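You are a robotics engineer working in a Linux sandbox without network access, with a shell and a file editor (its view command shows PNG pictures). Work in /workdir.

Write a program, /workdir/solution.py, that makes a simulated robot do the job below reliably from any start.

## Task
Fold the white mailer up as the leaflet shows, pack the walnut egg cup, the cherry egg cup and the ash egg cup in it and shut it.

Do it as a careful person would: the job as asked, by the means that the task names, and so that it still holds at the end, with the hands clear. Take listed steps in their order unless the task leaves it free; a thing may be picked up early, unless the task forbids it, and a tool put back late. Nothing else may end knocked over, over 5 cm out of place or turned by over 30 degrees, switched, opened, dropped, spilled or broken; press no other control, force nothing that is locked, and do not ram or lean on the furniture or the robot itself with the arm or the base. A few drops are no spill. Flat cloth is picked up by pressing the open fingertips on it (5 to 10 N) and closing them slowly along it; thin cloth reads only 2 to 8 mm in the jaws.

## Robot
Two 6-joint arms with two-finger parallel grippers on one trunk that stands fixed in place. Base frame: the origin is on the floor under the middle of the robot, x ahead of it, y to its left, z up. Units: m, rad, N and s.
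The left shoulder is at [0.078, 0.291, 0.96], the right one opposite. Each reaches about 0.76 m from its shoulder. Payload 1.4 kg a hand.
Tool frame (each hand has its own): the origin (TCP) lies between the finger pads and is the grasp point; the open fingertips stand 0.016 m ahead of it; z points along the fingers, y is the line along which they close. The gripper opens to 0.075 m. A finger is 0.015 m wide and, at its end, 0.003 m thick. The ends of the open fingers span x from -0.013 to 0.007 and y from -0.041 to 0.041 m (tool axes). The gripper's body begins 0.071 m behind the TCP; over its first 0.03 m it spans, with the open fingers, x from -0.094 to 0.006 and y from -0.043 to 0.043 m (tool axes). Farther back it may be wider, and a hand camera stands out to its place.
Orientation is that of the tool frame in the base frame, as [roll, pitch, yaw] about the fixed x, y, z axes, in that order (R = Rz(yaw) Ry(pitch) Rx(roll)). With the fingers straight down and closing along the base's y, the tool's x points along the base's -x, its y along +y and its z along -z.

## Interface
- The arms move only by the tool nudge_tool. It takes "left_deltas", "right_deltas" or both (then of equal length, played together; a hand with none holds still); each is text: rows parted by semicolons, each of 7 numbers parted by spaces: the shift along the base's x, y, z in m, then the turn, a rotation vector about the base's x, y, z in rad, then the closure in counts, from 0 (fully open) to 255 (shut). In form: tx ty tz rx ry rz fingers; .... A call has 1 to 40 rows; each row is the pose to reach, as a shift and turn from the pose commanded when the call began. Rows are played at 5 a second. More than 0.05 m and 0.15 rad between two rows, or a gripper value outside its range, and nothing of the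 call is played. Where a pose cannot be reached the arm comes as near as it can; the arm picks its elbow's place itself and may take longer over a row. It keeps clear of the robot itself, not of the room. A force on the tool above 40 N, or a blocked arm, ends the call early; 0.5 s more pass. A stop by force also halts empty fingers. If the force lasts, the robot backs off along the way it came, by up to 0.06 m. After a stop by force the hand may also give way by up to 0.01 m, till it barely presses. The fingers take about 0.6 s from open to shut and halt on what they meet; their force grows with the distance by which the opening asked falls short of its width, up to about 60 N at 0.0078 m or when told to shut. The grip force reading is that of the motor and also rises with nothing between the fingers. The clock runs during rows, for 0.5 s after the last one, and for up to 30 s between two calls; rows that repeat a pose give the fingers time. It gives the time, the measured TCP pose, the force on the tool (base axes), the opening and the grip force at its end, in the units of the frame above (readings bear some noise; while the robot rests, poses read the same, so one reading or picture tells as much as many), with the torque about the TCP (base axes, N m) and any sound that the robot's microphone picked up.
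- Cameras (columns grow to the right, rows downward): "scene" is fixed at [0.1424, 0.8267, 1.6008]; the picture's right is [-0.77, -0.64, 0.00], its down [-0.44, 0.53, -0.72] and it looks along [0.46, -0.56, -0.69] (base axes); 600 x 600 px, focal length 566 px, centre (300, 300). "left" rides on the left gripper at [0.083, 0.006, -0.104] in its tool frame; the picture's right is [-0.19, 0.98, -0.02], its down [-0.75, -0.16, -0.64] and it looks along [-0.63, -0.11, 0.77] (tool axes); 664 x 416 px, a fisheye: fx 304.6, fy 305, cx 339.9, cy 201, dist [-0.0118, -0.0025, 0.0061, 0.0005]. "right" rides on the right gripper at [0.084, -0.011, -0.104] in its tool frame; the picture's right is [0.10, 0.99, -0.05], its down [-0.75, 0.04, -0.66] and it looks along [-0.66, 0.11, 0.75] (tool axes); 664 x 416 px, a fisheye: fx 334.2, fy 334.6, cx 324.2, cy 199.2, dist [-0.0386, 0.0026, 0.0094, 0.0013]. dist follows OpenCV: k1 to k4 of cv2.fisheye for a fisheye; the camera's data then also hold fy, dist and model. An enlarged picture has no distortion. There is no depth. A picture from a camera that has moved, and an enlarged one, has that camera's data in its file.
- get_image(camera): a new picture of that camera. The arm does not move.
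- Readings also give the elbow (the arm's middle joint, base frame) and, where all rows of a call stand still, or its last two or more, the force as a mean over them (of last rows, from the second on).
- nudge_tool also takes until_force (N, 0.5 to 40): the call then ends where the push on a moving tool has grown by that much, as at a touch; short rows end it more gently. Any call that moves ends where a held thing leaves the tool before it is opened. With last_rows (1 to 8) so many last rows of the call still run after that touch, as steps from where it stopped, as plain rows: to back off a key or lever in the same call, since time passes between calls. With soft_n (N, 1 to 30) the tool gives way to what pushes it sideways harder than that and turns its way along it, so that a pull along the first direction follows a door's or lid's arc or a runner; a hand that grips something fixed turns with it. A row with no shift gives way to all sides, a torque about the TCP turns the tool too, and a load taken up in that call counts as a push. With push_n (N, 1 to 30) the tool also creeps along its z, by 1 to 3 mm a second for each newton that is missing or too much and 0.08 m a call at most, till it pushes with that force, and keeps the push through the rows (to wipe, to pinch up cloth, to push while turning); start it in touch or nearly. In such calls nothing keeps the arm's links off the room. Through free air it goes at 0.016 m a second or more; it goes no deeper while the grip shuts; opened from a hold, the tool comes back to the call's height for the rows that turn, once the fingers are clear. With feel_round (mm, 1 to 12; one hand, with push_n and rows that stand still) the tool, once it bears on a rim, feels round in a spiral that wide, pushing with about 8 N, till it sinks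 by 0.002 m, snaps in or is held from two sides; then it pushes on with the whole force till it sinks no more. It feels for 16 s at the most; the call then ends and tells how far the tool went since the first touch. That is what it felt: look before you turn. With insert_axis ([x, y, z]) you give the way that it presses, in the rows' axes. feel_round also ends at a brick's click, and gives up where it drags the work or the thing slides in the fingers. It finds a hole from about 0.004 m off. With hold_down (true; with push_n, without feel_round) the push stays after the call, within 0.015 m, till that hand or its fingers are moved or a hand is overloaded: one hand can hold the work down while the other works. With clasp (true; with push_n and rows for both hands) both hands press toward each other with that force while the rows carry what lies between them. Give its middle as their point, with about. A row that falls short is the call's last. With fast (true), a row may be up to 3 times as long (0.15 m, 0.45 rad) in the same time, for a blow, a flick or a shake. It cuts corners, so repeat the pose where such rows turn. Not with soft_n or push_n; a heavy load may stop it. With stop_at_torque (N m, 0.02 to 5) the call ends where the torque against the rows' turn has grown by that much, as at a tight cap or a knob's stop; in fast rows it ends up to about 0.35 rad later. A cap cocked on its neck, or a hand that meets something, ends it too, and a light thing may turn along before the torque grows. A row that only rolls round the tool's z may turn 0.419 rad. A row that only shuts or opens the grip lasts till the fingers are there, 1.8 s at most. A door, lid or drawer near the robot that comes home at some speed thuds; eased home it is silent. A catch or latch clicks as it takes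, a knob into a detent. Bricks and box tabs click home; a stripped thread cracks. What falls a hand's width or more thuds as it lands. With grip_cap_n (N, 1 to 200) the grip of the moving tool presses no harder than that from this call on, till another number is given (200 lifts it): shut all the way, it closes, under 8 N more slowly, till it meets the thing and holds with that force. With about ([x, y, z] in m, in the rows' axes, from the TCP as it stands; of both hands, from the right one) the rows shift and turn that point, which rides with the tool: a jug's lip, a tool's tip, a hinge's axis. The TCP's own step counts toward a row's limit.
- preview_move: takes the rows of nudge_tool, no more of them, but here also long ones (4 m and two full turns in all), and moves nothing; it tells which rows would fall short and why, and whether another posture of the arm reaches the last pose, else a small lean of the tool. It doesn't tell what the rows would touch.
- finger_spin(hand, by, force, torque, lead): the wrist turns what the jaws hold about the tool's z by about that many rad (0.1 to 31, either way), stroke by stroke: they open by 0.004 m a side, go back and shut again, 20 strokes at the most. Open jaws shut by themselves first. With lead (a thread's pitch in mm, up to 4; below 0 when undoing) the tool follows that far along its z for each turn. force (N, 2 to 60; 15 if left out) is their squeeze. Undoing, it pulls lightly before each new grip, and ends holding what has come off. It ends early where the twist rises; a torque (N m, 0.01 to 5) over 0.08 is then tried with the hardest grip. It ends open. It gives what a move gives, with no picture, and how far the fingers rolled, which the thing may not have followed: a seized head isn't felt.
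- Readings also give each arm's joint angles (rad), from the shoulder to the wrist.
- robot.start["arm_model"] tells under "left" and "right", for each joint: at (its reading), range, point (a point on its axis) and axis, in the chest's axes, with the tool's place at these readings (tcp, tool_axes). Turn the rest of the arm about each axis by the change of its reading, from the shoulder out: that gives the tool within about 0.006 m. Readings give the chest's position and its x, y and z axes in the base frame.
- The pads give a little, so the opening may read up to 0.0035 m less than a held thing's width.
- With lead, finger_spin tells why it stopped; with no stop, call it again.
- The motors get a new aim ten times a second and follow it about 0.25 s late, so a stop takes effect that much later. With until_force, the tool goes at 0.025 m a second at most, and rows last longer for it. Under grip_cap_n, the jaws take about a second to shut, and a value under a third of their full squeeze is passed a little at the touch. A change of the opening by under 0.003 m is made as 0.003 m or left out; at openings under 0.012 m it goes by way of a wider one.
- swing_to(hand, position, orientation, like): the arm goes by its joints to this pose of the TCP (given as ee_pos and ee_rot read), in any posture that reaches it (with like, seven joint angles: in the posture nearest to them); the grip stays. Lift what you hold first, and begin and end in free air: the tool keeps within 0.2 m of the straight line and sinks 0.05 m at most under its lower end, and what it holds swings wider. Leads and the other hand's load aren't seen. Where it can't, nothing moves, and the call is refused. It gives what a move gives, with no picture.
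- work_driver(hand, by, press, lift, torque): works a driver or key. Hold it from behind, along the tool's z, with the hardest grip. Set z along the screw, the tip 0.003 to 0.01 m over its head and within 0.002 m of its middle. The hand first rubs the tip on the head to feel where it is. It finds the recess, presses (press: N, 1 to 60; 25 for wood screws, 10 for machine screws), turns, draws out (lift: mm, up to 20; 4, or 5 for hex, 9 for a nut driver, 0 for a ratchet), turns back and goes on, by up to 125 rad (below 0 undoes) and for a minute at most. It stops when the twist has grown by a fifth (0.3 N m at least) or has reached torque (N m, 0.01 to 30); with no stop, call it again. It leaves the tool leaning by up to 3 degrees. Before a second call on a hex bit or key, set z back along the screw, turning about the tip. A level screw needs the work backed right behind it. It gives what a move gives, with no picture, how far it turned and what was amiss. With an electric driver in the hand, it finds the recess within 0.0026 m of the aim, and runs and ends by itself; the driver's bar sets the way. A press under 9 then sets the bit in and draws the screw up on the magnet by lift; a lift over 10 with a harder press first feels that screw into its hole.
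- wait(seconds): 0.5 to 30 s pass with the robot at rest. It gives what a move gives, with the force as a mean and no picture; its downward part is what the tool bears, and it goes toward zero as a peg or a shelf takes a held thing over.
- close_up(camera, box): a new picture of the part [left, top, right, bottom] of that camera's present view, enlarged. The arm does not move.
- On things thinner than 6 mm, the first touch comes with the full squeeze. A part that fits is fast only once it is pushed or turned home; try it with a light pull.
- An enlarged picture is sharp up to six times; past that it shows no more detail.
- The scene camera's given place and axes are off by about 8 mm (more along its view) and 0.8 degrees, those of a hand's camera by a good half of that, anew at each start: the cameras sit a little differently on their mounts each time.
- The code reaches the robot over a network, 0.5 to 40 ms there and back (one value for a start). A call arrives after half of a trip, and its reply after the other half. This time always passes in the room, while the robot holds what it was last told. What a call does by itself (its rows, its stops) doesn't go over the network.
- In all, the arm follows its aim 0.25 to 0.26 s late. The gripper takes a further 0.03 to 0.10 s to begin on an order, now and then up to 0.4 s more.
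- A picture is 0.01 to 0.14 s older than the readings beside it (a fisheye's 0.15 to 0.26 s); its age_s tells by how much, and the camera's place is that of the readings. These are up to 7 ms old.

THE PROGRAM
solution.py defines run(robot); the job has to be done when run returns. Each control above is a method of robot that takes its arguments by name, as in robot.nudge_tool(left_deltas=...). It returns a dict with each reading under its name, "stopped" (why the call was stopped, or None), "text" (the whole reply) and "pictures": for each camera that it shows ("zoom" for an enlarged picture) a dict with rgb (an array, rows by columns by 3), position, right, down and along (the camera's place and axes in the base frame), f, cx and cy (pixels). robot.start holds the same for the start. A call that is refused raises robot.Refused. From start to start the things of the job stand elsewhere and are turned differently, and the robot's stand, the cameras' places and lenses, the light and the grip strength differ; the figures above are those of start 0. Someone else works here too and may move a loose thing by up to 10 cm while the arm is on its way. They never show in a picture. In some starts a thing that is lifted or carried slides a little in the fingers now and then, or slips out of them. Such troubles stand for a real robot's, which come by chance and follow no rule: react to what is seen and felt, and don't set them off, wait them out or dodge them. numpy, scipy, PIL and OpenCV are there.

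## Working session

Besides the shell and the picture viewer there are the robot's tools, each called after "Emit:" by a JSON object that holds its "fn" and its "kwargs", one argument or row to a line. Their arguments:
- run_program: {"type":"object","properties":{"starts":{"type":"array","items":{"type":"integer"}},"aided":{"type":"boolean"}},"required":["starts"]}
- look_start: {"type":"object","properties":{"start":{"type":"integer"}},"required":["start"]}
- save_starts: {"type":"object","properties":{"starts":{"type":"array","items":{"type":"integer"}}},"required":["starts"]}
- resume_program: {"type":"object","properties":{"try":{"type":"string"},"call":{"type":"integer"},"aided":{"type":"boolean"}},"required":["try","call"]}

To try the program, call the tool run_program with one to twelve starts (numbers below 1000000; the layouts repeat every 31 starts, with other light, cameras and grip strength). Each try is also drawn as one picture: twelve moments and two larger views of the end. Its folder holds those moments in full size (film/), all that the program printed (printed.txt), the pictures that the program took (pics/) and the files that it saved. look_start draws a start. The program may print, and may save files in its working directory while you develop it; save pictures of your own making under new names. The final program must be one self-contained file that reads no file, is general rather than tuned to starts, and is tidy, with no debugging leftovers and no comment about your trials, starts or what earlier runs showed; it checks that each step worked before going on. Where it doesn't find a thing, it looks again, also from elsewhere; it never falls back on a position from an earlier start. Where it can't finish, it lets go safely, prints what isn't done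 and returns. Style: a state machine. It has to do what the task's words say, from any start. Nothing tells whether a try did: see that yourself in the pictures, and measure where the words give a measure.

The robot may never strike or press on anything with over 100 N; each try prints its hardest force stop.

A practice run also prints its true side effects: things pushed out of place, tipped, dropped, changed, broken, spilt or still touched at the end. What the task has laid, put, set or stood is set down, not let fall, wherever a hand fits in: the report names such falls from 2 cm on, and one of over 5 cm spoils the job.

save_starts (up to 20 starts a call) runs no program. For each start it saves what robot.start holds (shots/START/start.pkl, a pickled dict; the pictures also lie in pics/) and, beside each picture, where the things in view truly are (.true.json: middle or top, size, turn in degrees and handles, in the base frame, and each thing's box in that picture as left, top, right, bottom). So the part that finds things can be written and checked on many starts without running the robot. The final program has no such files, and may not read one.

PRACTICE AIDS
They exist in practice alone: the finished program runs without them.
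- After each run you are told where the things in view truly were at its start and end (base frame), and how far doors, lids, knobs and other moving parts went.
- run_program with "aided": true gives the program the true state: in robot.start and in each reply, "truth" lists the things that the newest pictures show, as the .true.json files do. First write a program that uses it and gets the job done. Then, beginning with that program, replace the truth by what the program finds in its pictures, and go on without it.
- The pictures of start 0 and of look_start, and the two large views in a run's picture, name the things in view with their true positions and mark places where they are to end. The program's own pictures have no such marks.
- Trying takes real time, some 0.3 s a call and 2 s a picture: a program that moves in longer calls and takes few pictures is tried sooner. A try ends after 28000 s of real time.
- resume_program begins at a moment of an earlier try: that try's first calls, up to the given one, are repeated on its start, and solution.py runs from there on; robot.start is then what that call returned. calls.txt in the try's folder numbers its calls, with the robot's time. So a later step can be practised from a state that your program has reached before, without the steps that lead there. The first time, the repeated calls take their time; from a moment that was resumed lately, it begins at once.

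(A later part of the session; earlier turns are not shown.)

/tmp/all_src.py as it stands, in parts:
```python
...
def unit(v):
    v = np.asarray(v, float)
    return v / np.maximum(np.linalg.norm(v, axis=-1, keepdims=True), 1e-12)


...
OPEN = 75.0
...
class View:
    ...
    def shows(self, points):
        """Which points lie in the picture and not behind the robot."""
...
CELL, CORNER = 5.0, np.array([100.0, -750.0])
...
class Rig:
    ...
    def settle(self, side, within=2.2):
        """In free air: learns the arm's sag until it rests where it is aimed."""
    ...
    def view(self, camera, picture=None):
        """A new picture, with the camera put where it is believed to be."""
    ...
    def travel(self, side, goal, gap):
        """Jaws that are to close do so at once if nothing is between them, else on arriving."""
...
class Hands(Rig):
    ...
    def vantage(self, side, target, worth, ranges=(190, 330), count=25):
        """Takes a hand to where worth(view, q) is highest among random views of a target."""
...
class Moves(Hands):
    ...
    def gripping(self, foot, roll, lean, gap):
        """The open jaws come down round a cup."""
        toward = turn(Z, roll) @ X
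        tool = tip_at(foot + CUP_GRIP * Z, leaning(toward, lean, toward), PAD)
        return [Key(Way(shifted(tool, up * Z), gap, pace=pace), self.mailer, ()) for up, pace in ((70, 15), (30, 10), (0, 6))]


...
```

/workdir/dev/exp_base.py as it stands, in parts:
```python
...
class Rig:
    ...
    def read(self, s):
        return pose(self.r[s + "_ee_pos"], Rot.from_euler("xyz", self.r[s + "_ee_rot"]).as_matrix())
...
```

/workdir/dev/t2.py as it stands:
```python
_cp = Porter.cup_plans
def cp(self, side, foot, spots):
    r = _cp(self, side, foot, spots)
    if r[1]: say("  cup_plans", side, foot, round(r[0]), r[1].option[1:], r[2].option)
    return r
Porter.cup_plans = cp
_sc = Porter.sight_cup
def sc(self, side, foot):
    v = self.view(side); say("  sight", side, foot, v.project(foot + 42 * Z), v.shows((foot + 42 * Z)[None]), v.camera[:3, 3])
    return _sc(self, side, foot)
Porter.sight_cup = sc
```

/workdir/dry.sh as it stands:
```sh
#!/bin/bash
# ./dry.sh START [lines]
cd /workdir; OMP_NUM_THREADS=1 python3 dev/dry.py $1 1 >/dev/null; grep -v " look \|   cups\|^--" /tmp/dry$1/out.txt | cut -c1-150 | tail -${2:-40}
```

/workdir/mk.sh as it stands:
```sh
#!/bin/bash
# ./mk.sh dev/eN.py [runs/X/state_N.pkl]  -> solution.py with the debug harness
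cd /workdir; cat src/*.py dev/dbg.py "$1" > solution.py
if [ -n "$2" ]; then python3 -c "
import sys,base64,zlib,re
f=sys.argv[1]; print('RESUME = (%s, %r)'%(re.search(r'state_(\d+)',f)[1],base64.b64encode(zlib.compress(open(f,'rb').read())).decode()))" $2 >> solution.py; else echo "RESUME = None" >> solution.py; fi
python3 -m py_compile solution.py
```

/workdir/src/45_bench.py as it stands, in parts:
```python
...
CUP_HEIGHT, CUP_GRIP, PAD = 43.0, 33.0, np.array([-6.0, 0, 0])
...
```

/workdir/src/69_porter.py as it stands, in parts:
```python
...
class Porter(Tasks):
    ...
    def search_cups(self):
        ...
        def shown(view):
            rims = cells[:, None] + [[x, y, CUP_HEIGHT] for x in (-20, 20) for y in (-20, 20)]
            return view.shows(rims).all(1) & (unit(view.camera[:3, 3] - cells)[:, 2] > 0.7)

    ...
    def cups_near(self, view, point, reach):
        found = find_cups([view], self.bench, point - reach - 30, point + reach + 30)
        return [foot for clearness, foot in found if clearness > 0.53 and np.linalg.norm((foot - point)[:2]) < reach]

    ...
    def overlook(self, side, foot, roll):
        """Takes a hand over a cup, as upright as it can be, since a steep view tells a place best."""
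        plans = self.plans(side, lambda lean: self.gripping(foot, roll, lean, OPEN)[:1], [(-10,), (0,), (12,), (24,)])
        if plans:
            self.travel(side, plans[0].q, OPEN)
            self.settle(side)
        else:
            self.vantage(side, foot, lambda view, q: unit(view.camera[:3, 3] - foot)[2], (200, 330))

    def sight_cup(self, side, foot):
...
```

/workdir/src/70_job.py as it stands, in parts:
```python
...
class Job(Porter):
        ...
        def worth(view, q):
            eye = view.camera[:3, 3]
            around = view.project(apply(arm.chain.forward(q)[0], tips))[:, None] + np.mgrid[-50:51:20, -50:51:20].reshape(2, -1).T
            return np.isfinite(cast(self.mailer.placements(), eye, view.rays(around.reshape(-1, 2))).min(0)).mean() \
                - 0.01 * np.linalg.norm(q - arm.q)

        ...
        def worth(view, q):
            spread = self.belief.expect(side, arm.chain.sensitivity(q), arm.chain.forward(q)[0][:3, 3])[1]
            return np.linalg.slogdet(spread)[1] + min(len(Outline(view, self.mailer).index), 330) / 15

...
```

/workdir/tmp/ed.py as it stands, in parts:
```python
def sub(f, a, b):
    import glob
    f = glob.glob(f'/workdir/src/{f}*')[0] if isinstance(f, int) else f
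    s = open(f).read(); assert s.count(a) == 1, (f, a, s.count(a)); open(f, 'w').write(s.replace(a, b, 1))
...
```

```bash
cd /workdir && cat src/60_hands.py; cat tmp/ed.py
```

```text
# ---------------------------------------------------------------- what the hands can do

Key = namedtuple("Key", "way mailer touching")
Plan = namedtuple("Plan", "margin option q swept")
Task = namedtuple("Task", "side motion options brace holds roll during", defaults=(None, (), 0, slice(None)))
Team = namedtuple("Team", "margin work held")


def leaning(toward, degrees, camera):
    """Tool axes with the fingers down, the hand leaning toward one side and its camera on another."""
    return turn(np.cross(Z, unit(toward)), degrees) @ axes(-Z, camera)


def attitude(side, toward, lean, camera):
    """The same in the mailer's axes, for either side: bearings count from outward (0) by the front (90)."""
    outward, sense = X * SIGN[side], -SIGN[side]
    return leaning(turn(Z, sense * toward) @ outward, lean, turn(Z, sense * camera) @ outward)


def tip_at(point, r, tip=TIP):
    return pose(point - r @ tip, r)


def withdrawn(key, distance):
    return key._replace(way=Way(key.way.pose @ pose(-distance * Z), key.way.gap, pace=15))


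def moving(crease):
    return [name for name, carried in zip(NAMES, CARRIED[crease]) if carried]


def backed(mailer, name, spot, r, finger=0):
    """The shut hand (axes r), or one finger of it, with its tip behind a spot of a panel and just touching it."""
    placed = mailer.placement(name)
    tool = tip_at(apply(placed, [spot[0], spot[1], 0]), r)
    skin = np.where(FINGER_SKIN * Y * finger < 0, 0, FINGER_SKIN)
    skin = apply(invert(placed) @ tool, skin)
    under = panel_at(skin)
    return shifted(tool, -skin[under == NAMES.index(name), 2].max(initial=0) * placed[:3, 2])


def caged(mailer, name, spot, r, slack=0.0):
    """The jaws round a folded crease: one fingertip on a spot of the flap, the other finger behind its parent."""
    parent = PANELS[name].parent
    across = r[:, 1] @ mailer.placement(parent)[:3, 2]
    tool = backed(mailer, name, spot, r, np.sign(across))
    face = apply(invert(mailer.placement(parent)) @ tool, FINGER_SKIN * [1, 0, 1])
    over = (panel_at(face) == NAMES.index(parent)) | (FINGER_SKIN[:, 2] == TIP[2])
    gap = np.clip(face[over, 2].max() / abs(across) + slack, 0, OPEN)
    return Key(Way(tool @ pose(-np.sign(across) * gap / 2 * Y), gap, pace=5), mailer, moving(parent))


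class Hands(Rig):
    """Plans motions for one or both hands, holds the mailer and moves it about."""
    ENOUGH, TIGHT = 8.0, -3.0

    def rate(self, side, keys, option=None):
        """How much room an arm has all through a motion; None if it can't make it."""
        arm, margin, swept, first = self.arms[side], 99.0, [], None
        for way, mailer, touching in keys:
            q = self.posture(side, way.pose)
            if q is None:
                return None
            loaded = q + arm.give(q, np.array(way.force, float))
            if (loaded < arm.chain.limits[:, 0]).any() or (loaded > arm.chain.limits[:, 1]).any():
                return None
            first = q if first is None else first
            balls = arm.chain.balls(q, way.gap)
            margin = min(margin, self.room(balls) - 4, self.mailer.gap(balls) if q is first else mailer.gap(balls, touching))
            margin = min(margin, self.elbow_room(arm.nominal.balls(loaded, way.gap)))
            if way.force[2] < -3:
                margin = min(margin, self.bench.depth(apply(way.pose, TIP)) - 3)
            sunk = balls[balls[:, 2] < self.mailer.frame[2, 3] - 3]
            margin = (-self.bench.depth(sunk) - sunk[:, 3] - 5).min(initial=margin)
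            swept.append(balls)
            if margin < self.TIGHT:
                return None
        return Plan(margin, option, first, np.array(swept))

    def plans(self, side, motion, options, others=None, count=1):
        """The first options under which a motion has room enough, else the roomiest."""
        found = []
        for option in options:
            plan = self.rate(side, motion(*option), option)
            if plan and others is not None:
                plan = plan._replace(margin=min(plan.margin, ball_gap(np.vstack(plan.swept), others) - 10))
            found += [plan] if plan else []
            if sum(p.margin >= self.ENOUGH for p in found) >= count:
                break
        return sorted(found, key=lambda p: -min(p.margin, self.ENOUGH))[:count]

    def park(self, side):
        """Takes a hand aside, where its arm hides least of the mailer from the scene camera."""
        self.let_go(side)
        arm, view = self.arms[side], View(self.first_pictures["scene"])

        def shown(q):
            view.put(view.given, arm.chain.balls(q, OPEN))
            return view.shows(place(self.mailer.placements(), EDGE_PANEL, EDGE_POINT)).mean().round(1)

        spots = [np.array([x, -SIGN[side] * 550, 1000]) for x in ((240, 80) if side == "left" else (240,))]
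        q = max((arm.nominal.guess(pose(spot, axes(-Z, arm.chain.points[0] - spot))) for spot in spots), key=shown)
        if np.abs(q - arm.q).max() > 0.1:
            self.travel(side, q, arm.gap)

    def vantage(self, side, target, worth, ranges=(190, 330), count=25):
        """Takes a hand to where worth(view, q) is highest among random views of a target."""
        self.let_go(side)
        arm, found = self.arms[side], []
        other = self.arms[OTHER[side]].balls()
        view, home = View(self.first_pictures[side]), (arm.chain.points[0] - target) * [1, 1, 0]
        for _ in range(2500):
            lean, roll = self.random.normal(0, 75, 2)
            r = leaning(turn(Z, lean) @ home, self.random.uniform(0, 60), turn(Z, roll) @ home)
            sight = r @ arm.mount[:3, :3] @ unit([self.random.uniform(-0.4, 0.4), self.random.uniform(-0.35, 0), 1])
            tool = tip_at(target - self.random.uniform(*ranges) * sight, r, arm.mount[:3, 3])
            q = self.posture(side, tool) if tool[2, 3] > self.mailer.frame[2, 3] + 75 + self.caution else None
            if q is None:
                continue
            balls = arm.chain.balls(q, OPEN)
            if min(self.room(balls), min(self.mailer.gap(balls), ball_gap(balls, other) - 10) - self.caution) > 15:
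                view.put(tool @ arm.mount, np.vstack([balls, other]))
                found.append((worth(view, q), q))
                if len(found) == count:
                    break
        if not found:
            raise Trouble(f"the {side} hand finds no place to look from")
        self.travel(side, max(found, key=lambda entry: entry[0])[1], OPEN)

    def inspect(self, side, *names):
        """Lets go and looks at the mailer from where its place and some creases show best."""
        arm, names = self.arms[side], [name for name in set(names).union(*self.rivals) if not name.endswith(("top", "inner"))]

        def worth(view, q):
            pivot = arm.chain.forward(q)[0][:3, 3]
            fit = Fit(view, self.mailer, pivot, np.diag([25] * 3 + [0.0004] * 3), self.doubt)
            edges = Outline(view, self.mailer)
            jacobian = fit.jacobian(edges) * (np.where(edges.free, 0.6, 0.3) * np.minimum(edges.facing / 0.45, 1) ** 3)[:, None]
            doubt = np.degrees(np.sqrt(np.diag(np.linalg.inv(jacobian.T @ jacobian + fit.prior))[5:]))
            return (min(edges.free.sum(), 300) / 100 - sum(np.log(0.6 + doubt[NAMES.index(name)]) for name in names)
                    - 0.15 * np.linalg.norm(q - arm.q))

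        for attempt, clear in enumerate((0.83, 0.78, 0.74, 0.7, 0.6)):
            self.doubt.update({name: max(self.doubt[name], min(4 * attempt, 9)) for name in NAMES[1:] if self.loose(name)})
            self.doubt.update({name: max(self.doubt[name], 4) for name in names})
            self.vantage(side, apply(self.mailer.frame, [0, 20, 40]), worth, (250, 370))
            fit = self.locate(side)
            known = self.mailer.angles["lid"] > 80 or all(self.doubt[name] < 2.5 + attempt for name in names)
            if fit and fit.found.mean() > clear and known:
                self.rivals = []
                return
            if not fit:
                self.park(OTHER[side])
                self.locate("scene")
        raise Trouble("the mailer doesn't look as it should")

    def follow(self, side, keys, **options):
        """Plays keys; where the jaws shut, it makes sure that they hold the card before going on."""
        shut = next((k + 1 for k in range(1, len(keys)) if keys[k - 1].way.gap and not keys[k].way.gap), None)
        if not self.move(side, *(key.way for key in keys[:shut]), **options):
            raise Trouble(f"the {side} hand was stopped")
        if shut:
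            self.check_pinch(side)
            self.follow(side, keys[shut:], **options)

    def check_pinch(self, side):
        if self.arms[side].opening < 0.3 * CARD:
            raise Trouble(f"no card is in the {side} jaws")

    def approach(self, side, q, gap):
        """Takes a hand to the start of a motion and makes sure that the mailer is still where it was."""
        frame = self.mailer.frame
        self.travel(side, q, gap)
        self.settle(side)
        if not any(self.locate(camera) for camera in (side, OTHER[side], "scene")):
            raise Trouble("the mailer isn't to be seen where it was")
        if np.linalg.norm(difference(self.mailer.frame, frame) * [1, 1, 1, 150, 150, 150]) > 25:
            raise Trouble("the mailer has moved")

    def hold(self, side, brace, plan):
        self.let_go(side)
        self.approach(side, plan.q, brace(side, *plan.option)[0].way.gap)
        keys = brace(side, *plan.option)
        self.holding[side] = plan.option, keys[0].way.gap, 48
        self.follow(side, keys)
        self.expect({name: min(a, 90) for name, a in keys[-1].mailer.angles.items() if a != self.mailer.angles[name]}, 3)

    def let_go(self, side):
        """A hand that is at the card eases off, opens and draws back."""
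        if side in self.holding:
            arm, (_, gap, reach) = self.arms[side], self.holding.pop(side)
            tool, gap = arm.tool(), max(gap, arm.gap)
            outs = [shifted(tool, share * reach * unit(up * Z - tool[:3, 2])) for share in (1, 0.6) for up in (0, 0.7, 3)]
            out = next((out for out in outs if self.posture(side, out, 0.01) is not None), tool)
            self.move(side, *(Way(tool, width) for width in np.linspace(arm.gap, gap, 3)),
                      Way(shifted(tool, 0.3 * (out - tool)[:3, 3]), gap), Way(out, gap, pace=15), grip_cap_n=200)

    def rolling(self, side, tool, degrees):
        """Where a holding hand goes to lift the other hand's side of the mailer."""
        return Way(self.mailer.rolled(OTHER[side], degrees).frame @ invert(self.mailer.frame) @ tool)

    def arrange(self, task):
        """The roomiest plans for a task's working and holding hand."""
        helper, best = OTHER[task.side], Team(-99, None, None)
        kept = self.holding.get(helper, [None])[0]
        for work in self.plans(task.side, task.motion, task.options, count=3 if task.brace else 1):
            if not task.brace:
                return Team(work.margin, work, None)
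            states = [key.mailer for key in task.motion(*work.option)[task.during]]

            def holding(*option):
                keys = task.brace(helper, *option)
                way, mailer, touching = keys[-1]
                mine = {name: a for name, a in mailer.angles.items() if a != self.mailer.angles[name]}
                keys += [Key(self.rolling(helper, way.pose, task.roll), mailer.rolled(task.side, task.roll), touching)]
                return keys + [Key(way, mailer.folded(state.angles | mine), touching) for state in states[::-2]]

            holds = sorted(task.holds, key=lambda option: option != kept)
            for held in self.plans(helper, holding, holds, np.vstack(work.swept[task.during])):
                if min(work.margin, held.margin) > best.margin:
                    best = Team(min(work.margin, held.margin), work, held)
            if best.margin >= min(self.ENOUGH, work.margin):
                break
        return best

    def later_hold(self, task):
        """The plan for the holding hand once the working hand has begun."""
        held = self.arrange(task._replace(options=self.holding[task.side][:1])).held
        if not held:
            raise Trouble("no hand can hold the mailer")
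        return held

    def prepare(self, task, gap=0, reach=48):
        """One hand takes hold, the other goes to its start; gives its keys. It will let go by gap and draw back by reach."""
        side, helper = task.side, OTHER[task.side]
        margin, work, held = self.arrange(task)
        if margin < self.TIGHT:
            raise Trouble("the arms have no room")
        self.let_go(side)
        if not held:
            if helper in self.holding or ball_gap(self.arms[helper].balls(), np.vstack(work.swept)) < 40:
                self.park(helper)
        elif self.holding.get(helper, [None])[0] != held.option:
            if ball_gap(self.arms[side].balls(), np.vstack(held.swept)) < 40:
                self.park(side)
            self.hold(helper, task.brace, held)
        self.approach(side, work.q, task.motion(*work.option)[0].way.gap)
        self.holding[side] = work.option, gap, reach
        return task.motion(*work.option)


def sub(f, a, b):
    import glob
    f = glob.glob(f'/workdir/src/{f}*')[0] if isinstance(f, int) else f
    s = open(f).read(); assert s.count(a) == 1, (f, a, s.count(a)); open(f, 'w').write(s.replace(a, b, 1))
def cut(f, a, b, new):
    import glob
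    f = glob.glob(f'/workdir/src/{f}*')[0] if isinstance(f, int) else f
    s = open(f).read(); i = s.index(a); j = s.index(b, i + 1) if b else len(s); open(f, 'w').write(s[:i] + new + s[j:])
```

```bash
cd /workdir && cat src/50_rig.py
```

```text
# ---------------------------------------------------------------- the robot

class Trouble(Exception):
    """A step did not work out."""


Way = namedtuple("Way", "pose gap force pace", defaults=(0.0, (0, 0, 0), 8.0))
TOUCHED = (3, 1.5), (12, 6), (45, 12)


class Belief:
    """A Kalman filter over the arms' errors, the scene camera's error and the mailer's place (x, y, z, yaw)."""
    PARTS = {"left": slice(0, 54), "right": slice(54, 108), "scene": slice(108, 114), "mailer": slice(114, 118)}
    PASSING = np.array([0.004, 0.002, 0.002, 0.004, 0.004, 0.004])

    def __init__(self):
        def twists(shift, angle):
            return [shift] * 3 + [angle] * 3
        arm = [0.044] * 6 + list(self.PASSING) + twists(5.5, 0.011) + twists(1.1, 0.005) * 5 + twists(1.5, 0.006)
        self.mean = np.zeros(118)
        self.cover = np.diag(np.square(arm * 2 + twists(18, 0.014) + [60, 60, 60, 0.06]))

    def __getitem__(self, part):
        return self.mean[self.PARTS[part]]

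    def frame(self):
        return pose(self["mailer"][:3], rotvec(Z * self["mailer"][3]))

    def put(self, frame):
        self["mailer"][:] = [*frame[:3, 3], np.arctan2(frame[1, 0], frame[0, 0])]

    def loosen(self, shift, degrees):
        part = self.PARTS["mailer"]
        self.cover[part, part] += np.diag([shift, shift, 0, np.radians(degrees)]) ** 2

    def travelled(self, side, distance):
        """An arm's passing errors are forgotten as its joints move."""
        index = self.PARTS[side].start + np.arange(6, 12)
        kept = np.exp(-distance / 0.3)
        self.mean[index] *= kept
        self.cover[index] *= kept
        self.cover[:, index] *= kept
        self.cover[index, index] += (1 - kept ** 2) * self.PASSING ** 2

    def expect(self, camera, sensitivity, pivot, held=False):
        """How the state moves a camera against the mailer, and the spread of that motion."""
        model = np.zeros((6, len(self.mean)))
        model[:, self.PARTS[camera]] = sensitivity
        model[:, self.PARTS["mailer"]] = -lever(np.eye(3), self["mailer"][:3], pivot)[:, [0, 1, 2, 5]]
        rocking = lever(np.eye(3), self["mailer"][:3], pivot) * [0.5, 0.5, 0.5, 0.004, 0.004, 0.002]
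        rocking[:, 2:5] *= 4 if held else 1
        return model, model @ self.cover @ model.T + rocking @ rocking.T

    def update(self, model, spread, step, cover):
        gain = self.cover @ model.T @ np.linalg.inv(spread)
        self.mean += gain @ step
        self.cover -= gain @ (spread - cover) @ gain.T
        self.cover = (self.cover + self.cover.T) / 2


class Arm:
    """One arm's readings, its last command and its calibrated kinematics."""
    STIFFNESS = np.array([80, 80, 80, 10, 10, 10]) * 1000.0
    FRICTION = np.array([0.0025, 0.0055, 0.004, 0.0035, 0.004, 0.004])

    def __init__(self, start, side):
        self.side = side
        self.nominal = self.chain = Chain(start, side)
        self.take(start)
        self.mount = invert(self.read) @ View(start["pictures"][side]).given
        self.sent, self.aim, self.seen_at = self.read, self.q, self.q
        self.sag, self.drag, self.push = np.zeros(6), np.zeros(6), np.zeros(3)
        self.gap, self.lost, self.laden = OPEN, False, False

    def take(self, reply):
        turned = Rotation.from_euler("xyz", reply[self.side + "_ee_rot"]).as_matrix()
        self.read = pose(np.array(reply[self.side + "_ee_pos"]) * 1000, turned)
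        self.joints = list(reply[self.side + "_joint angles"])
        self.q = np.array(self.joints)[Chain.JOINTS]
        self.opening = reply[self.side + "_opening"] * 1000
        self.force = np.array(reply[self.side + "_contact_force"])

    def lose_track(self, pushing):
        """A call was cut short: the command is guessed from where the arm stands."""
        self.aim, self.push, self.lost = self.q, self.push * pushing, True
        self.sent = self.nominal.forward(self.q + self.give(self.q, self.push))[0]

    def tool(self):
        return self.chain.forward(self.q)[0]

    def aimed(self):
        return self.chain.forward(self.aim)[0]

    def astray(self):
        return np.linalg.norm(apply(self.tool(), TIP) - apply(self.aimed(), TIP))

    def balls(self, q=None, gap=None):
        """Balls that cover the arm and a cup in its jaws."""
        q, gap = (self.q, self.opening) if q is None else (q, gap)
        balls = self.chain.balls(q, gap)
        return np.vstack([balls, CUP_BALLS + [*apply(self.chain.forward(q)[0], PAD) - CUP_GRIP * Z, 0]]) if self.laden else balls

    def give(self, q, push):
        """How far the soft joints yield while the fingertips push with a force."""
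        tool, jacobian, _ = self.chain.forward(q)
        return jacobian.T @ np.r_[push, np.cross(tool[:3, :3] @ TIP, push)] / self.STIFFNESS

    def rows(self, ways, each=0):
        """Joint angles, gap and fingertip force, five times a second, on straight lines through the ways."""
        rows, q, last, gap, push = [], self.aim, self.aimed(), self.gap, self.push
        for way in ways:
            step, more = difference(way.pose, last), np.array(way.force) - push
            size = np.linalg.norm(step[:3]) + 3 * np.linalg.norm(more)
            count = each or int(np.ceil(max(size / way.pace, np.linalg.norm(step[3:]) / min(0.1, way.pace / 70), 1)))
            for k in range(1, count + 1):
                q, miss = self.chain.inverse(moved(last, step * k / count), q)
                if miss > 6:
                    raise Trouble(f"the {self.side} arm can't reach")
                rows.append((q, way.gap, push + more * k / count))
            rows += rows[-1:] * (4 if gap and not way.gap else 0)
            last, gap, push = way.pose, way.gap, np.array(way.force, float)
        return rows

    def order(self, rows):
        """The rows as text, allowing for the joints' give, friction and sag."""
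        lines, origin, last = [], self.sent, self.sent
        for q, self.gap, self.push in rows:
            load = self.give(q, self.push)
            self.drag = np.clip(self.drag + (q - self.aim) / 2, -self.FRICTION, self.FRICTION)
            self.aim = q
            step = difference(self.nominal.forward(np.clip(q + load + self.drag + self.sag, *self.chain.limits.T))[0], last)
            last = moved(last, step / max(1, np.linalg.norm(step[:3]) / 49, np.linalg.norm(step[3:]) / 0.145))
            step = difference(last, origin) * [0.001, 0.001, 0.001, 1, 1, 1]
            lines.append(" ".join(f"{v:.5f}" for v in step) + f" {int(round(255 * (1 - self.gap / OPEN)))}")
        self.sent = last
        return ";".join(lines)


class Rig:
    """Moves the arms, takes pictures and keeps track of the mailer."""

    def __init__(self, robot):
        self.robot = robot
        self.arms = {side: Arm(robot.start, side) for side in SIDES}
        self.belief = Belief()
        self.mailer = None
        self.doubt, self.rivals = dict.fromkeys(NAMES[1:], 0.3), []
        self.bench, self.cups, self.packed, self.album = None, [], [], []
        self.heard = ""
        self.first_pictures = robot.start["pictures"]
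        self.random = np.random.default_rng(1)
        self.holding, self.seated = {}, set()
        self.caution = 45.0

    def play(self, rows, **options):
        """Plays rows for one or both arms; tells whether they all ran. Card that slides out of the jaws doesn't end them."""
        count, first = max(map(len, rows.values())), 0
        while first < count:
            orders = {side + "_deltas": self.arms[side].order((part + part[-1:] * count)[first:min(first + 40, count)])
                      for side, part in rows.items()}
            reply = self.note(self.robot.nudge_tool(**orders, **options))
            for side in rows:
                if reply["stopped"] or side + " hand out of reach" in reply["text"]:
                    self.arms[side].lose_track(pushing=not reply["stopped"])
            slid = re.search(r"row (\d+).*held thing left", reply["text"])
            if slid and not any(arm.laden for arm in self.arms.values()):
                first += int(slid[1])
            elif reply["stopped"] or "hand out of reach" in reply["text"]:
                return False
            else:
                first += 40
        return True

    def note(self, reply):
        self.heard += reply["text"]
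        for arm in self.arms.values():
            arm.take(reply)
        return reply

    def wait(self, seconds):
        self.note(self.robot.wait(seconds=seconds))

    def regain_track(self, side):
        """In free air: commands an absolute pose, so that the arm's command is known again."""
        arm = self.arms[side]
        try:
            self.note(self.robot.swing_to(hand=side, position=list(arm.sent[:3, 3] / 1000), like=arm.joints,
                                          orientation=list(Rotation.from_matrix(arm.sent[:3, :3]).as_euler("xyz"))))
            arm.lost = False
        except self.robot.Refused:
            pass

    def move(self, side, *ways, **options):
        return self.play({side: self.arms[side].rows(ways)}, **options)

    def settle(self, side, within=2.2):
        """In free air: learns the arm's sag until it rests where it is aimed."""
        arm = self.arms[side]
        for _ in range(2):
            if arm.astray() < within:
                break
            arm.sag = np.clip(arm.sag + 0.8 * (arm.aim - arm.q), -0.04, 0.04)
            self.play({side: [(arm.aim, arm.gap, arm.push)]})

    def view(self, camera, picture=None):
        """A new picture, with the camera put where it is believed to be."""
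        view = View(picture or self.robot.get_image(camera=camera)["pictures"][camera])
        if camera == "scene":
            where = moved(view.given, self.belief["scene"])
        else:
            arm = self.arms[camera]
            self.belief.travelled(camera, np.linalg.norm(arm.q - arm.seen_at))
            arm.seen_at = arm.q
            self.recalibrate()
            where = arm.tool() @ arm.mount
        view.put(where, np.vstack([self.cup_balls()] + [arm.balls() + [0, 0, 0, 0.6 * self.caution * (side != camera)]
                                                        for side, arm in self.arms.items()]))
        return view

    def recalibrate(self):
        for side, arm in self.arms.items():
            arm.chain = arm.nominal.adjusted(self.belief[side].reshape(9, 6))

    def fit(self, camera, view, slides=((0, 0), (12, 6), (45, 12))):
        """Finds the mailer in a view and learns from it; gives the fit, or None. It may have slid as slides say."""
        if camera == "scene":
            pivot, sensitivity = view.camera[:3, 3], np.eye(6)
        else:
            arm = self.arms[camera]
            pivot, sensitivity = arm.tool()[:3, 3], arm.chain.sensitivity(arm.q)
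        tries = []
        self.expect(self.locked(), LOCKED)
        for slide, rival in itertools.product(slides, [{}] + self.rivals):
            belief = copy.deepcopy(self.belief)
            belief.loosen(*slide)
            model, spread = belief.expect(camera, sensitivity, pivot, bool(self.holding))
            fit = Fit(copy.copy(view), self.mailer.folded(rival), pivot, spread, self.doubt)
            if fit.solve():
                belief.update(model, spread, fit.step, fit.cover[:6, :6])
                tries.append((fit.evidence - 1.5 * slide[1], fit, belief, slide))
            if rival == ([{}] + self.rivals)[-1] and any(entry[1].found.mean() > 0.84 for entry in tries):
                break
        if not tries:
            return None
        _, fit, self.belief, slide = max(tries, key=lambda entry: entry[0])
        self.recalibrate()
        view.camera = self.belief.frame() @ invert(fit.mailer.frame) @ fit.view.camera
        self.mailer = Mailer(self.belief.frame(), fit.mailer.angles)
        if self.caution:
            self.album = self.album * (slide[0] < 20) + [(view, invert(self.mailer.frame) @ view.camera)]
        else:
            self.bench.height = self.mailer.frame[2, 3]
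        self.doubt = dict(zip(NAMES[1:], np.maximum(np.degrees(np.sqrt(np.diag(fit.cover)[6:])), 0.3)))
        return fit

    def look(self, camera):
        return self.fit(camera, self.view(camera))

    def locked(self):
        """The creases that finished side walls hold fast."""
        angles = {"front": 90.0, "back": 90.0} if len(self.seated) == 2 else {}
        for side in self.seated:
            angles |= side_wall(side) | {side + " front ear": 90.0, side + " back ear": 90.0}
        return angles

    def loose(self, name):
        return not (self.mailer.lies(name) or name in self.locked() or self.mailer.angles["lid"] > 80)

    def locate(self, camera):
        """Looks where the mailer is now that it has been touched."""
        self.doubt = {name: np.hypot(doubt, 1.5 if self.loose(name) else 0.2) for name, doubt in self.doubt.items()}
        view = self.view(camera, self.enlarged() if camera == "scene" else None)
        return self.fit(camera, view, TOUCHED)

    def enlarged(self):
        """The part of the scene camera's picture that should show the mailer."""
        view, middle = View(self.first_pictures["scene"]), apply(self.mailer.frame, [0, 50, 30])
        view.camera = moved(view.given, self.belief["scene"])
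        half = view.focal[0] * 290 / np.linalg.norm(middle - view.camera[:3, 3])
        centre = np.clip(view.project(middle), half, len(view.rgb) - half)
        return self.robot.close_up(camera="scene", box=[int(v) for v in (*(centre - half), *(centre + half))])["pictures"]["zoom"]

    def expect(self, angles, doubt):
        self.mailer = self.mailer.folded(angles)
        self.doubt.update(dict.fromkeys(angles, doubt))

    def intend(self, angles, doubt):
        """Notes how the next motion should leave some creases; that it leaves them alone is a rival guess."""
        self.rivals = [{name: self.mailer.angles[name] for name in angles} | rival for rival in self.rivals or [{}]]
        self.expect(angles, doubt)

    def rests_at(self, frame, shift, degrees):
        """The mailer has been moved along the table to about this frame."""
        self.belief.put(pose([*frame[:2, 3], self.mailer.frame[2, 3]], frame[:3, :3]))
        self.belief.loosen(shift, degrees)
        self.mailer = Mailer(self.belief.frame(), self.mailer.angles)

    def elbow_room(self, balls):
        """How far an arm stays from the robot's platform."""
        return (np.linalg.norm(np.maximum(balls[:, [0, 2]] - PLATFORM, 0), axis=1) - balls[:, 3]).min()

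    def room(self, balls):
        """How far an arm stays from the table, the robot's platform and the things around."""
        body = balls[balls[:, 3] > 9]
        gap = (body[:, 2] - body[:, 3]).min() - self.mailer.frame[2, 3]
        return min(gap, self.elbow_room(balls), self.bench.gap(balls) - self.caution, ball_gap(balls, self.cup_balls()))

    def cup_balls(self):
        """Balls round the cups; none once all are safe in the mailer."""
        feet = self.cups + [apply(self.mailer.frame, foot) for foot in self.packed if len(self.packed) < 3]
        return np.reshape([CUP_BALLS + [*foot, 0] for foot in feet], (-1, 4))

    def route(self, side, goal, gap):
        """Rows through free air to the joint angles goal."""
        arm = self.arms[side]
        other = self.arms[OTHER[side]].balls()

        def clearance(q):
            balls = arm.balls(q, max(gap, arm.gap, arm.opening))
            return min(self.room(balls), (balls[:, 2] - balls[:, 3]).min() - self.mailer.frame[2, 3] - 5,
                       ball_gap(balls, other) - 8, self.mailer.gap(balls))

        def line(a, b):
            count = int(np.ceil(max(np.abs(b - a) @ [17, 15, 13, 9, 7, 5] / 1.4, np.abs(b - a).max() / 0.1, 1)))
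            return [a + (b - a) * (k + 1) / count for k in range(count)]

        @functools.cache
        def lifted(end, height, outward):
            q = (arm.aim, goal)[end]
            tool = arm.chain.forward(q)[0]
            back = np.interp(tool[0, 3], [250, 550], [0, 0.6]) * max(height, outward)
            return arm.chain.inverse(shifted(tool, [-back, -SIGN[side] * outward, height]), q, 0.05)[0]

        def free(path, least):
            """Whether a path keeps clear by least; near its ends it need not be much clearer than they are."""
            stops = [arm.aim, *path]
            steps = [*range(3, len(path), 4), *np.arange(0.5, len(path), 0.5)]
            return all(clearance((stops[int(k)] + stops[int(k + 0.5)]) / 2)
                       > min(least, first + 2 * (k - 1), last + 2 * (len(path) - k - 1)) for k in steps)

        first, last = clearance(arm.aim) - 2, clearance(goal) - 2
        if arm.laden:
            with contextlib.suppress(Trouble):
                rows = arm.rows([Way(arm.chain.forward(goal)[0], gap, pace=22)])
                if free([row[0] for row in rows], min(22, first, last)):
                    return rows
        detours = sorted(itertools.product((0, 50, 110, 180), (0, 80, 180), repeat=2), key=sum)
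        for least, (a, b, c, d) in itertools.product((22, 9, min(first - 3, last - 3, 2)), detours):
            stops = [arm.aim, lifted(0, a, b), lifted(1, c, d), goal]
            path = [q for p, n in zip(stops, stops[1:]) if n is goal or np.abs(n - p).max() > 1e-3 for q in line(p, n)]
            if free(path, least):
                return [(q, max(gap, arm.gap * (k < len(path) - 4)), np.zeros(3)) for k, q in enumerate(path)]
        raise Trouble(f"no free way for the {side} arm")

    def travel(self, side, goal, gap):
        """Jaws that are to close do so at once if nothing is between them, else on arriving."""
        arm = self.arms[side]
        jaws = np.vstack([arm.balls(arm.q, width) for width in np.linspace(gap, arm.gap, 5)])
        if gap < arm.gap - 10 and min(self.mailer.gap(jaws), self.room(jaws)) > 10:
            self.play({side: [(arm.aim, gap, arm.push)]})
        for _ in range(2):
            if self.play({side: self.route(side, goal, gap)}):
                if arm.lost or arm.astray() > 9:
                    self.regain_track(side)
                return
        raise Trouble(f"the {side} arm was stopped on its way")

    def posture(self, side, tool, margin=0.06):
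        """Joint angles for a tool pose, well inside the arm's range, or None."""
        arm = self.arms[side]
        near = arm.nominal.guess(tool)
        if np.abs(near - np.clip(near, *arm.chain.limits.T)).max() > 0.2:
            return None
        q, miss = arm.chain.inverse(tool, near, margin)
        return q if miss < 0.5 and q[2] > 0.62 else None
```

```bash
cd /workdir && python3 - <<'EOF'
exec(open('tmp/ed.py').read())
sub(69, '''        plans = self.plans(side, lambda lean: self.gripping(foot, roll, lean, OPEN)[:1], [(-10,), (0,), (12,), (24,)])
        if plans:
            self.travel(side, plans[0].q, OPEN)
            self.settle(side)
        else:
            self.vantage(side, foot, lambda view, q: unit(view.camera[:3, 3] - foot)[2], (200, 330))
''', '''        def worth(view, q):
            return view.shows(foot + CUP_RIM).mean() + unit(view.camera[:3, 3] - foot)[2]

        plans = self.plans(side, lambda lean: self.gripping(foot, roll, lean, OPEN)[:1], [(-10,), (0,), (12,), (24,), (36,)])
        if plans:
            self.travel(side, plans[0].q, OPEN)
            self.settle(side)
        else:
            self.vantage(side, foot, worth, (200, 330))
''')
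sub(69, '''            rims = cells[:, None] + [[x, y, CUP_HEIGHT] for x in (-20, 20) for y in (-20, 20)]
            return view.shows(rims).all(1) &''', '''            return view.shows(cells[:, None] + CUP_RIM).all(1) &''')
sub(69, "clearness > 0.53", "clearness > 0.57")
EOF
grep -n "CUP_" src/*.py | head -20; cat src/45_bench.py
```

```text
src/45_bench.py:3:CUP_HEIGHT, CUP_GRIP, PAD = 43.0, 33.0, np.array([-6.0, 0, 0])
src/45_bench.py:4:CUP_BALLS = np.array([[0, 0, 16, 19], [0, 0, 36, 23]])
src/45_bench.py:100:    points = level(np.mgrid[low[0]:high[0]:cell, low[1]:high[1]:cell].transpose(1, 2, 0), bench.height + CUP_HEIGHT)
src/45_bench.py:119:    return sorted(((score[i, j], points[i, j] - CUP_HEIGHT * Z) for i, j in peaks), key=lambda cup: -cup[0])
src/50_rig.py:101:        return np.vstack([balls, CUP_BALLS + [*apply(self.chain.forward(q)[0], PAD) - CUP_GRIP * Z, 0]]) if self.laden else balls
src/50_rig.py:311:        return np.reshape([CUP_BALLS + [*foot, 0] for foot in feet], (-1, 4))
src/65_moves.py:166:        tool = tip_at(foot + CUP_GRIP * Z, leaning(toward, lean, toward), PAD)
src/69_porter.py:141:            return view.shows(cells[:, None] + CUP_RIM).all(1) & (unit(view.camera[:3, 3] - cells)[:, 2] > 0.7)
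src/69_porter.py:160:        if len(self.cups + self.packed) < 3 and ball_gap(CUP_BALLS + [*foot, 0], self.cup_balls()) > -14:
src/69_porter.py:224:            return view.shows(foot + CUP_RIM).mean() + unit(view.camera[:3, 3] - foot)[2]
src/70_job.py:7:    CUP_SPOTS = np.array([(-45, -6, CARD), (0, 22, CARD), (45, -6, CARD)])
src/70_job.py:366:        spot = max(self.CUP_SPOTS, key=lambda spot: min([30] + [np.linalg.norm(spot - other) for other in others]))
# ---------------------------------------------------------------- the table top

CUP_HEIGHT, CUP_GRIP, PAD = 43.0, 33.0, np.array([-6.0, 0, 0])
CUP_BALLS = np.array([[0, 0, 16, 19], [0, 0, 36, 23]])
CELL, CORNER = 5.0, np.array([100.0, -750.0])
CELLS = np.mgrid[0:180, 0:300].transpose(1, 2, 0) * CELL + CORNER


def level(points, height):
    return np.concatenate([points[..., :2], np.full(points.shape[:-1] + (1,), height)], -1)


def find_blank(view, heights):
    """The frame in which the flat blank's outline best fits a view."""
    best, pick = (-1, None), EDGE_CUT & (panel_at(EDGE_POINT + 6 * EDGE_OUT) < 0)
    for height in heights:
        points = level(CELLS, height)
        pale = cv2.GaussianBlur(np.log(view.sample(view.pale, view.project(points)) + 40), (0, 0), 1.2)
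        fall = -np.dstack(np.gradient(pale))
        fall *= view.shows(points)[..., None] / (np.linalg.norm(fall, axis=2, keepdims=True) + 0.03)
        fall = np.pad(fall, ((60, 60), (60, 60), (0, 0))).astype(np.float32)
        for yaw in range(0, 360, 3):
            pattern = np.zeros((121, 121, 2), np.float32)
            cell = np.round(EDGE_POINT[pick] @ turn(Z, yaw).T / CELL).astype(int) + 60
            np.add.at(pattern, (cell[:, 0], cell[:, 1]), (EDGE_OUT[pick] @ turn(Z, yaw).T)[:, :2])
            _, score, _, (column, row) = cv2.minMaxLoc(cv2.matchTemplate(fall, pattern, cv2.TM_CCORR))
            if score / pick.sum() > best[0]:
                best = score / pick.sum(), pose(points[row, column], turn(Z, yaw))
    return best


def from_card(frame, points):
    """How far points on the table are from the flat blank."""
    local = apply(invert(frame), level(points, frame[2, 3]))[..., :2] + MAP_ORIGIN
    cell = np.clip(local, 0, len(BLANK_DISTANCE) - 1)
    return BLANK_DISTANCE[cell[..., 1].astype(int), cell[..., 0].astype(int)] + np.linalg.norm(local - cell, axis=-1)


class Bench:
    """The table top as some views show it round the flat blank: its near edge and what stands on it."""

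    def __init__(self, views, frame):
        self.height = frame[2, 3]
        self.point, self.inward = self.find_edge(views, frame)
        points = level(CELLS, self.height)
        away, inside = from_card(frame, points), self.depth(points) > 15
        bare, seen = np.zeros((2, *away.shape))
        for view in views:
            shown = view.shows(points) & (unit(view.camera[:3, 3] - points)[..., 2] > 0.4)
            rgb = np.log(view.sample(cv2.GaussianBlur(view.rgb, (0, 0), 1), view.project(points)) + 8)
            around, card = shown & inside & (away > 10) & (away < 90), shown & (away == 0)
            if around.sum() > 200 and card.sum() > 100:
                tint = rgb[..., :2] - rgb[..., 2:]
                wood, white = np.median(tint[around], 0), np.median(tint[card], 0)
                bare += shown & ((tint - white) @ (wood - white) > 0.62 * (wood - white) @ (wood - white))
                seen += shown
        taken = ndimage.binary_opening((bare < 0.3 * seen) & inside & (away > 12), iterations=2)
        parts = ndimage.label(taken)[0]
        # Along the edge, shadows and the floor may pass for things.
        weight = np.where(self.depth(points) > 90, 1, 0.25) * (points[..., 0] > frame[0, 3])
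        self.taken = (np.bincount(parts.ravel(), weight.ravel()) * CELL ** 2 > 6000)[parts] & taken
        self.free = ndimage.distance_transform_edt(~self.taken) * CELL

    def find_edge(self, views, frame):
        xs, ys = np.arange(150, 600, 1.5), np.arange(-450, 650, 6.0)
        points = level(np.dstack(np.meshgrid(xs, ys, indexing="ij")), self.height)
        steps, off_card = np.zeros(points.shape[:2]), from_card(frame, points) > 12
        for view in views:
            bright = np.log(view.sample(view.rgb[..., 0], view.project(points)) + 10)
            outer, inner, farther = (np.roll(bright, k, 0) for k in (2, -2, -24))
            step = np.clip(inner - outer, -0.12, 0.12) - np.clip(farther - inner - 0.12, 0, 0.12)
            steps += step * (view.shows(points) & view.shows(points - 36 * X) & off_card & np.roll(off_card, -24, 0))
        best = -np.inf, None, None
        for slope in np.arange(-0.35, 0.35, 0.004):
            rows = np.arange(len(xs) - 30)[:, None] + np.round(slope * ys / 1.5).astype(int)
            score = (steps[np.clip(rows, 0, len(xs) - 1), np.arange(len(ys))] * (rows > 2) * (rows < len(xs) - 25)).sum(1)
            score[xs[:-30] + slope * frame[1, 3] > frame[0, 3] - 30] = -np.inf
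            if score.max() > best[0]:
                best = score.max(), np.array([xs[score.argmax()], 0, self.height]), unit([1, -slope, 0])
        return best[1:]

    def depth(self, points):
        """How far points lie behind the near edge."""
        return (points[..., :2] - self.point[:2]) @ self.inward[:2]

    def clearance(self, points):
        cell = np.clip(np.round((points[..., :2] - CORNER) / CELL), 0, np.array(self.free.shape) - 1).astype(int)
        return self.free[cell[..., 0], cell[..., 1]]

    def gap(self, balls):
        """How far balls stay from the things on the table, which are taken to be tall and to lean back like the stands."""
        height = balls[:, 2] - self.height
        aside = self.clearance(balls[:, :3] - np.outer(np.clip(0.3 * height, 0, 34), self.inward))
        return (np.hypot(aside, np.maximum(height - 275, 0)) - balls[:, 3]).min()


def find_cups(views, bench, low, high):
    """Upright cups between two corners, found by their round rims: (clearness, foot), the clearest first."""
    cell = 1.25
    points = level(np.mgrid[low[0]:high[0]:cell, low[1]:high[1]:cell].transpose(1, 2, 0), bench.height + CUP_HEIGHT)
    offset = cell * (np.arange(-19, 20)[:, None] + 1j * np.arange(-19, 20))
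    rings = [np.exp(-((abs(offset) - radius) / 2.2) ** 4) for radius in (17, 18.5, 20)]
    total, seen = np.zeros(points.shape[:2]), np.zeros(points.shape[:2])
    for view in views:
        coarse = points[::4, ::4]
        shown = view.shows(coarse) & (unit(view.camera[:3, 3] - coarse)[..., 2] > 0.45)
        shown = cv2.resize(shown.astype(np.float32), points.shape[1::-1])
        rgb = np.log(view.sample(view.soft, view.project(points)) + 15)
        dx, dy = (ndimage.gaussian_filter(rgb, (0.8, 0.8, 0), order) for order in ((1, 0, 0), (0, 1, 0)))
        grain = ((dx + 1j * dy) ** 2).sum(2)
        grain *= shown / (abs(grain) + 0.003)
        scores = [signal.fftconvolve(grain, ring * np.exp(-2j * np.angle(offset)) / ring.sum(), "same").real for ring in rings]
        weight = np.clip(2 * cv2.blur(shown, (33, 33)) - 1, 0, 1)
        total += weight * ndimage.maximum_filter(np.max(scores, 0), 7 if len(views) > 1 else 1)
        seen += weight
    score = cv2.GaussianBlur(total / np.maximum(seen, 0.8), (0, 0), 1)
    score *= (bench.depth(points) > 0) & (bench.clearance(points) > 0)
    peaks = np.argwhere((score == ndimage.maximum_filter(score, 45)) & (score > 0.15))
    return sorted(((score[i, j], points[i, j] - CUP_HEIGHT * Z) for i, j in peaks), key=lambda cup: -cup[0])
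```

```bash
cd /workdir && python3 - <<'EOF'
exec(open('tmp/ed.py').read())
sub(69, "[(-10,), (0,), (12,), (24,), (36,)]", "[(-10,), (0,), (12,), (24,)]")
sub(45, "CELL, CORNER =", "CUP_RIM = np.array([[x, y, CUP_HEIGHT] for x in (-20, 20) for y in (-20, 20)])\nCELL, CORNER =")
EOF
./mk.sh dev/t2.py; (./dry.sh 1 60 > tmp/a.txt &  ./dry.sh 12 60 > tmp/b.txt; wait); grep -h "sight\|PRINT\|MARK end" tmp/a.txt tmp/b.txt | cut -c1-120
```

```text
  sight right [ 420.  -103.   764.6] [356.7 140. ] [ True] [ 355.3 -114.2  983.6]
  sight right [ 402.4 -400.   764.6] [363.2 105.5] [ True] [ 298.9 -411.2  951. ]
  sight right [382.    6.  764.6] [359.6 123.8] [ True] [298.1  -5.2 970.6]
  sight right [ 487.4 -400.   764.6] [363.2 105.5] [ True] [ 383.9 -411.2  951. ]
  sight right [588.   13.  764.6] [322.2 174.8] [ True] [ 493.9 -116.7 1004.1]
  sight right [ 572.4 -400.   764.6] [370.6  73.4] [ True] [ 445.4 -377.6  901.7]
  sight right [ 570.  -399.4  764.6] [366.9  88.5] [ True] [ 451.5 -410.6  927.6]
  sight right [428.6  36.9 766.1] [366.9  88.5] [ True] [336.8 112.8 929.1]
  sight right [ 399.4 -400.   764.6] [356.7 140. ] [ True] [ 334.7 -411.2  983.6]
  sight right [474.4  10.3 766.1] [370.7  73.4] [ True] [347.5  32.7 903.2]
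  sight right [ 484.5 -400.   764.6] [359.6 123.8] [ True] [ 400.6 -411.2  970.6]
  sight right [470.8 -42.5 766.1] [366.8  88.5] [ True] [ 512.3 -154.1  929.1]
PRINT The mailer is folded, packed and shut.
=== MARK end call 437
  sight right [ 526.  -112.   739.9] [354.5 159.5] [ True] [ 411.7 -126.2  928.3]
  sight right [ 540.1 -400.   739.9] [354.5 159.5] [ True] [ 425.7 -414.2  928.3]
  sight right [579.  -83.  739.9] [356.8 143.1] [ True] [449.4 -97.2 902.7]
  sight right [ 455.  -400.   739.9] [356.8 143.2] [ True] [ 325.4 -414.2  902.7]
  sight right [607.   22.  739.9] [474.2 162.4] [ True] [468.8 -36.8 943.7]
  sight right [ 370.  -400.   739.9] [350.9 193. ] [ True] [ 296.  -414.2  964.9]
  sight right [ 452.3 -400.   739.9] [350.9 193. ] [ True] [ 378.3 -414.2  964.9]
  sight right [374.8  76.9 741.4] [354.5 159.5] [ True] [465.7   6.1 929.8]
  sight right [ 537.1 -400.   739.9] [354.5 159.5] [ True] [ 423.  -384.1  928.3]
  sight right [420.7  50.3 741.4] [359.4 128.7] [ True] [282.6  72.6 875.9]
  sight right [ 368.  -400.   739.9] [350.9 193. ] [ True] [ 294.  -414.2  964.9]
  sight right [417.1  -2.5 741.4] [356.8 143.1] [ True] [ 464.3 -124.1  904.2]
PRINT The mailer is folded, packed and shut.
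=== MARK end call 446
```

```bash
cd /workdir && ./mk.sh dev/full.py
```

```text
(no output)
```

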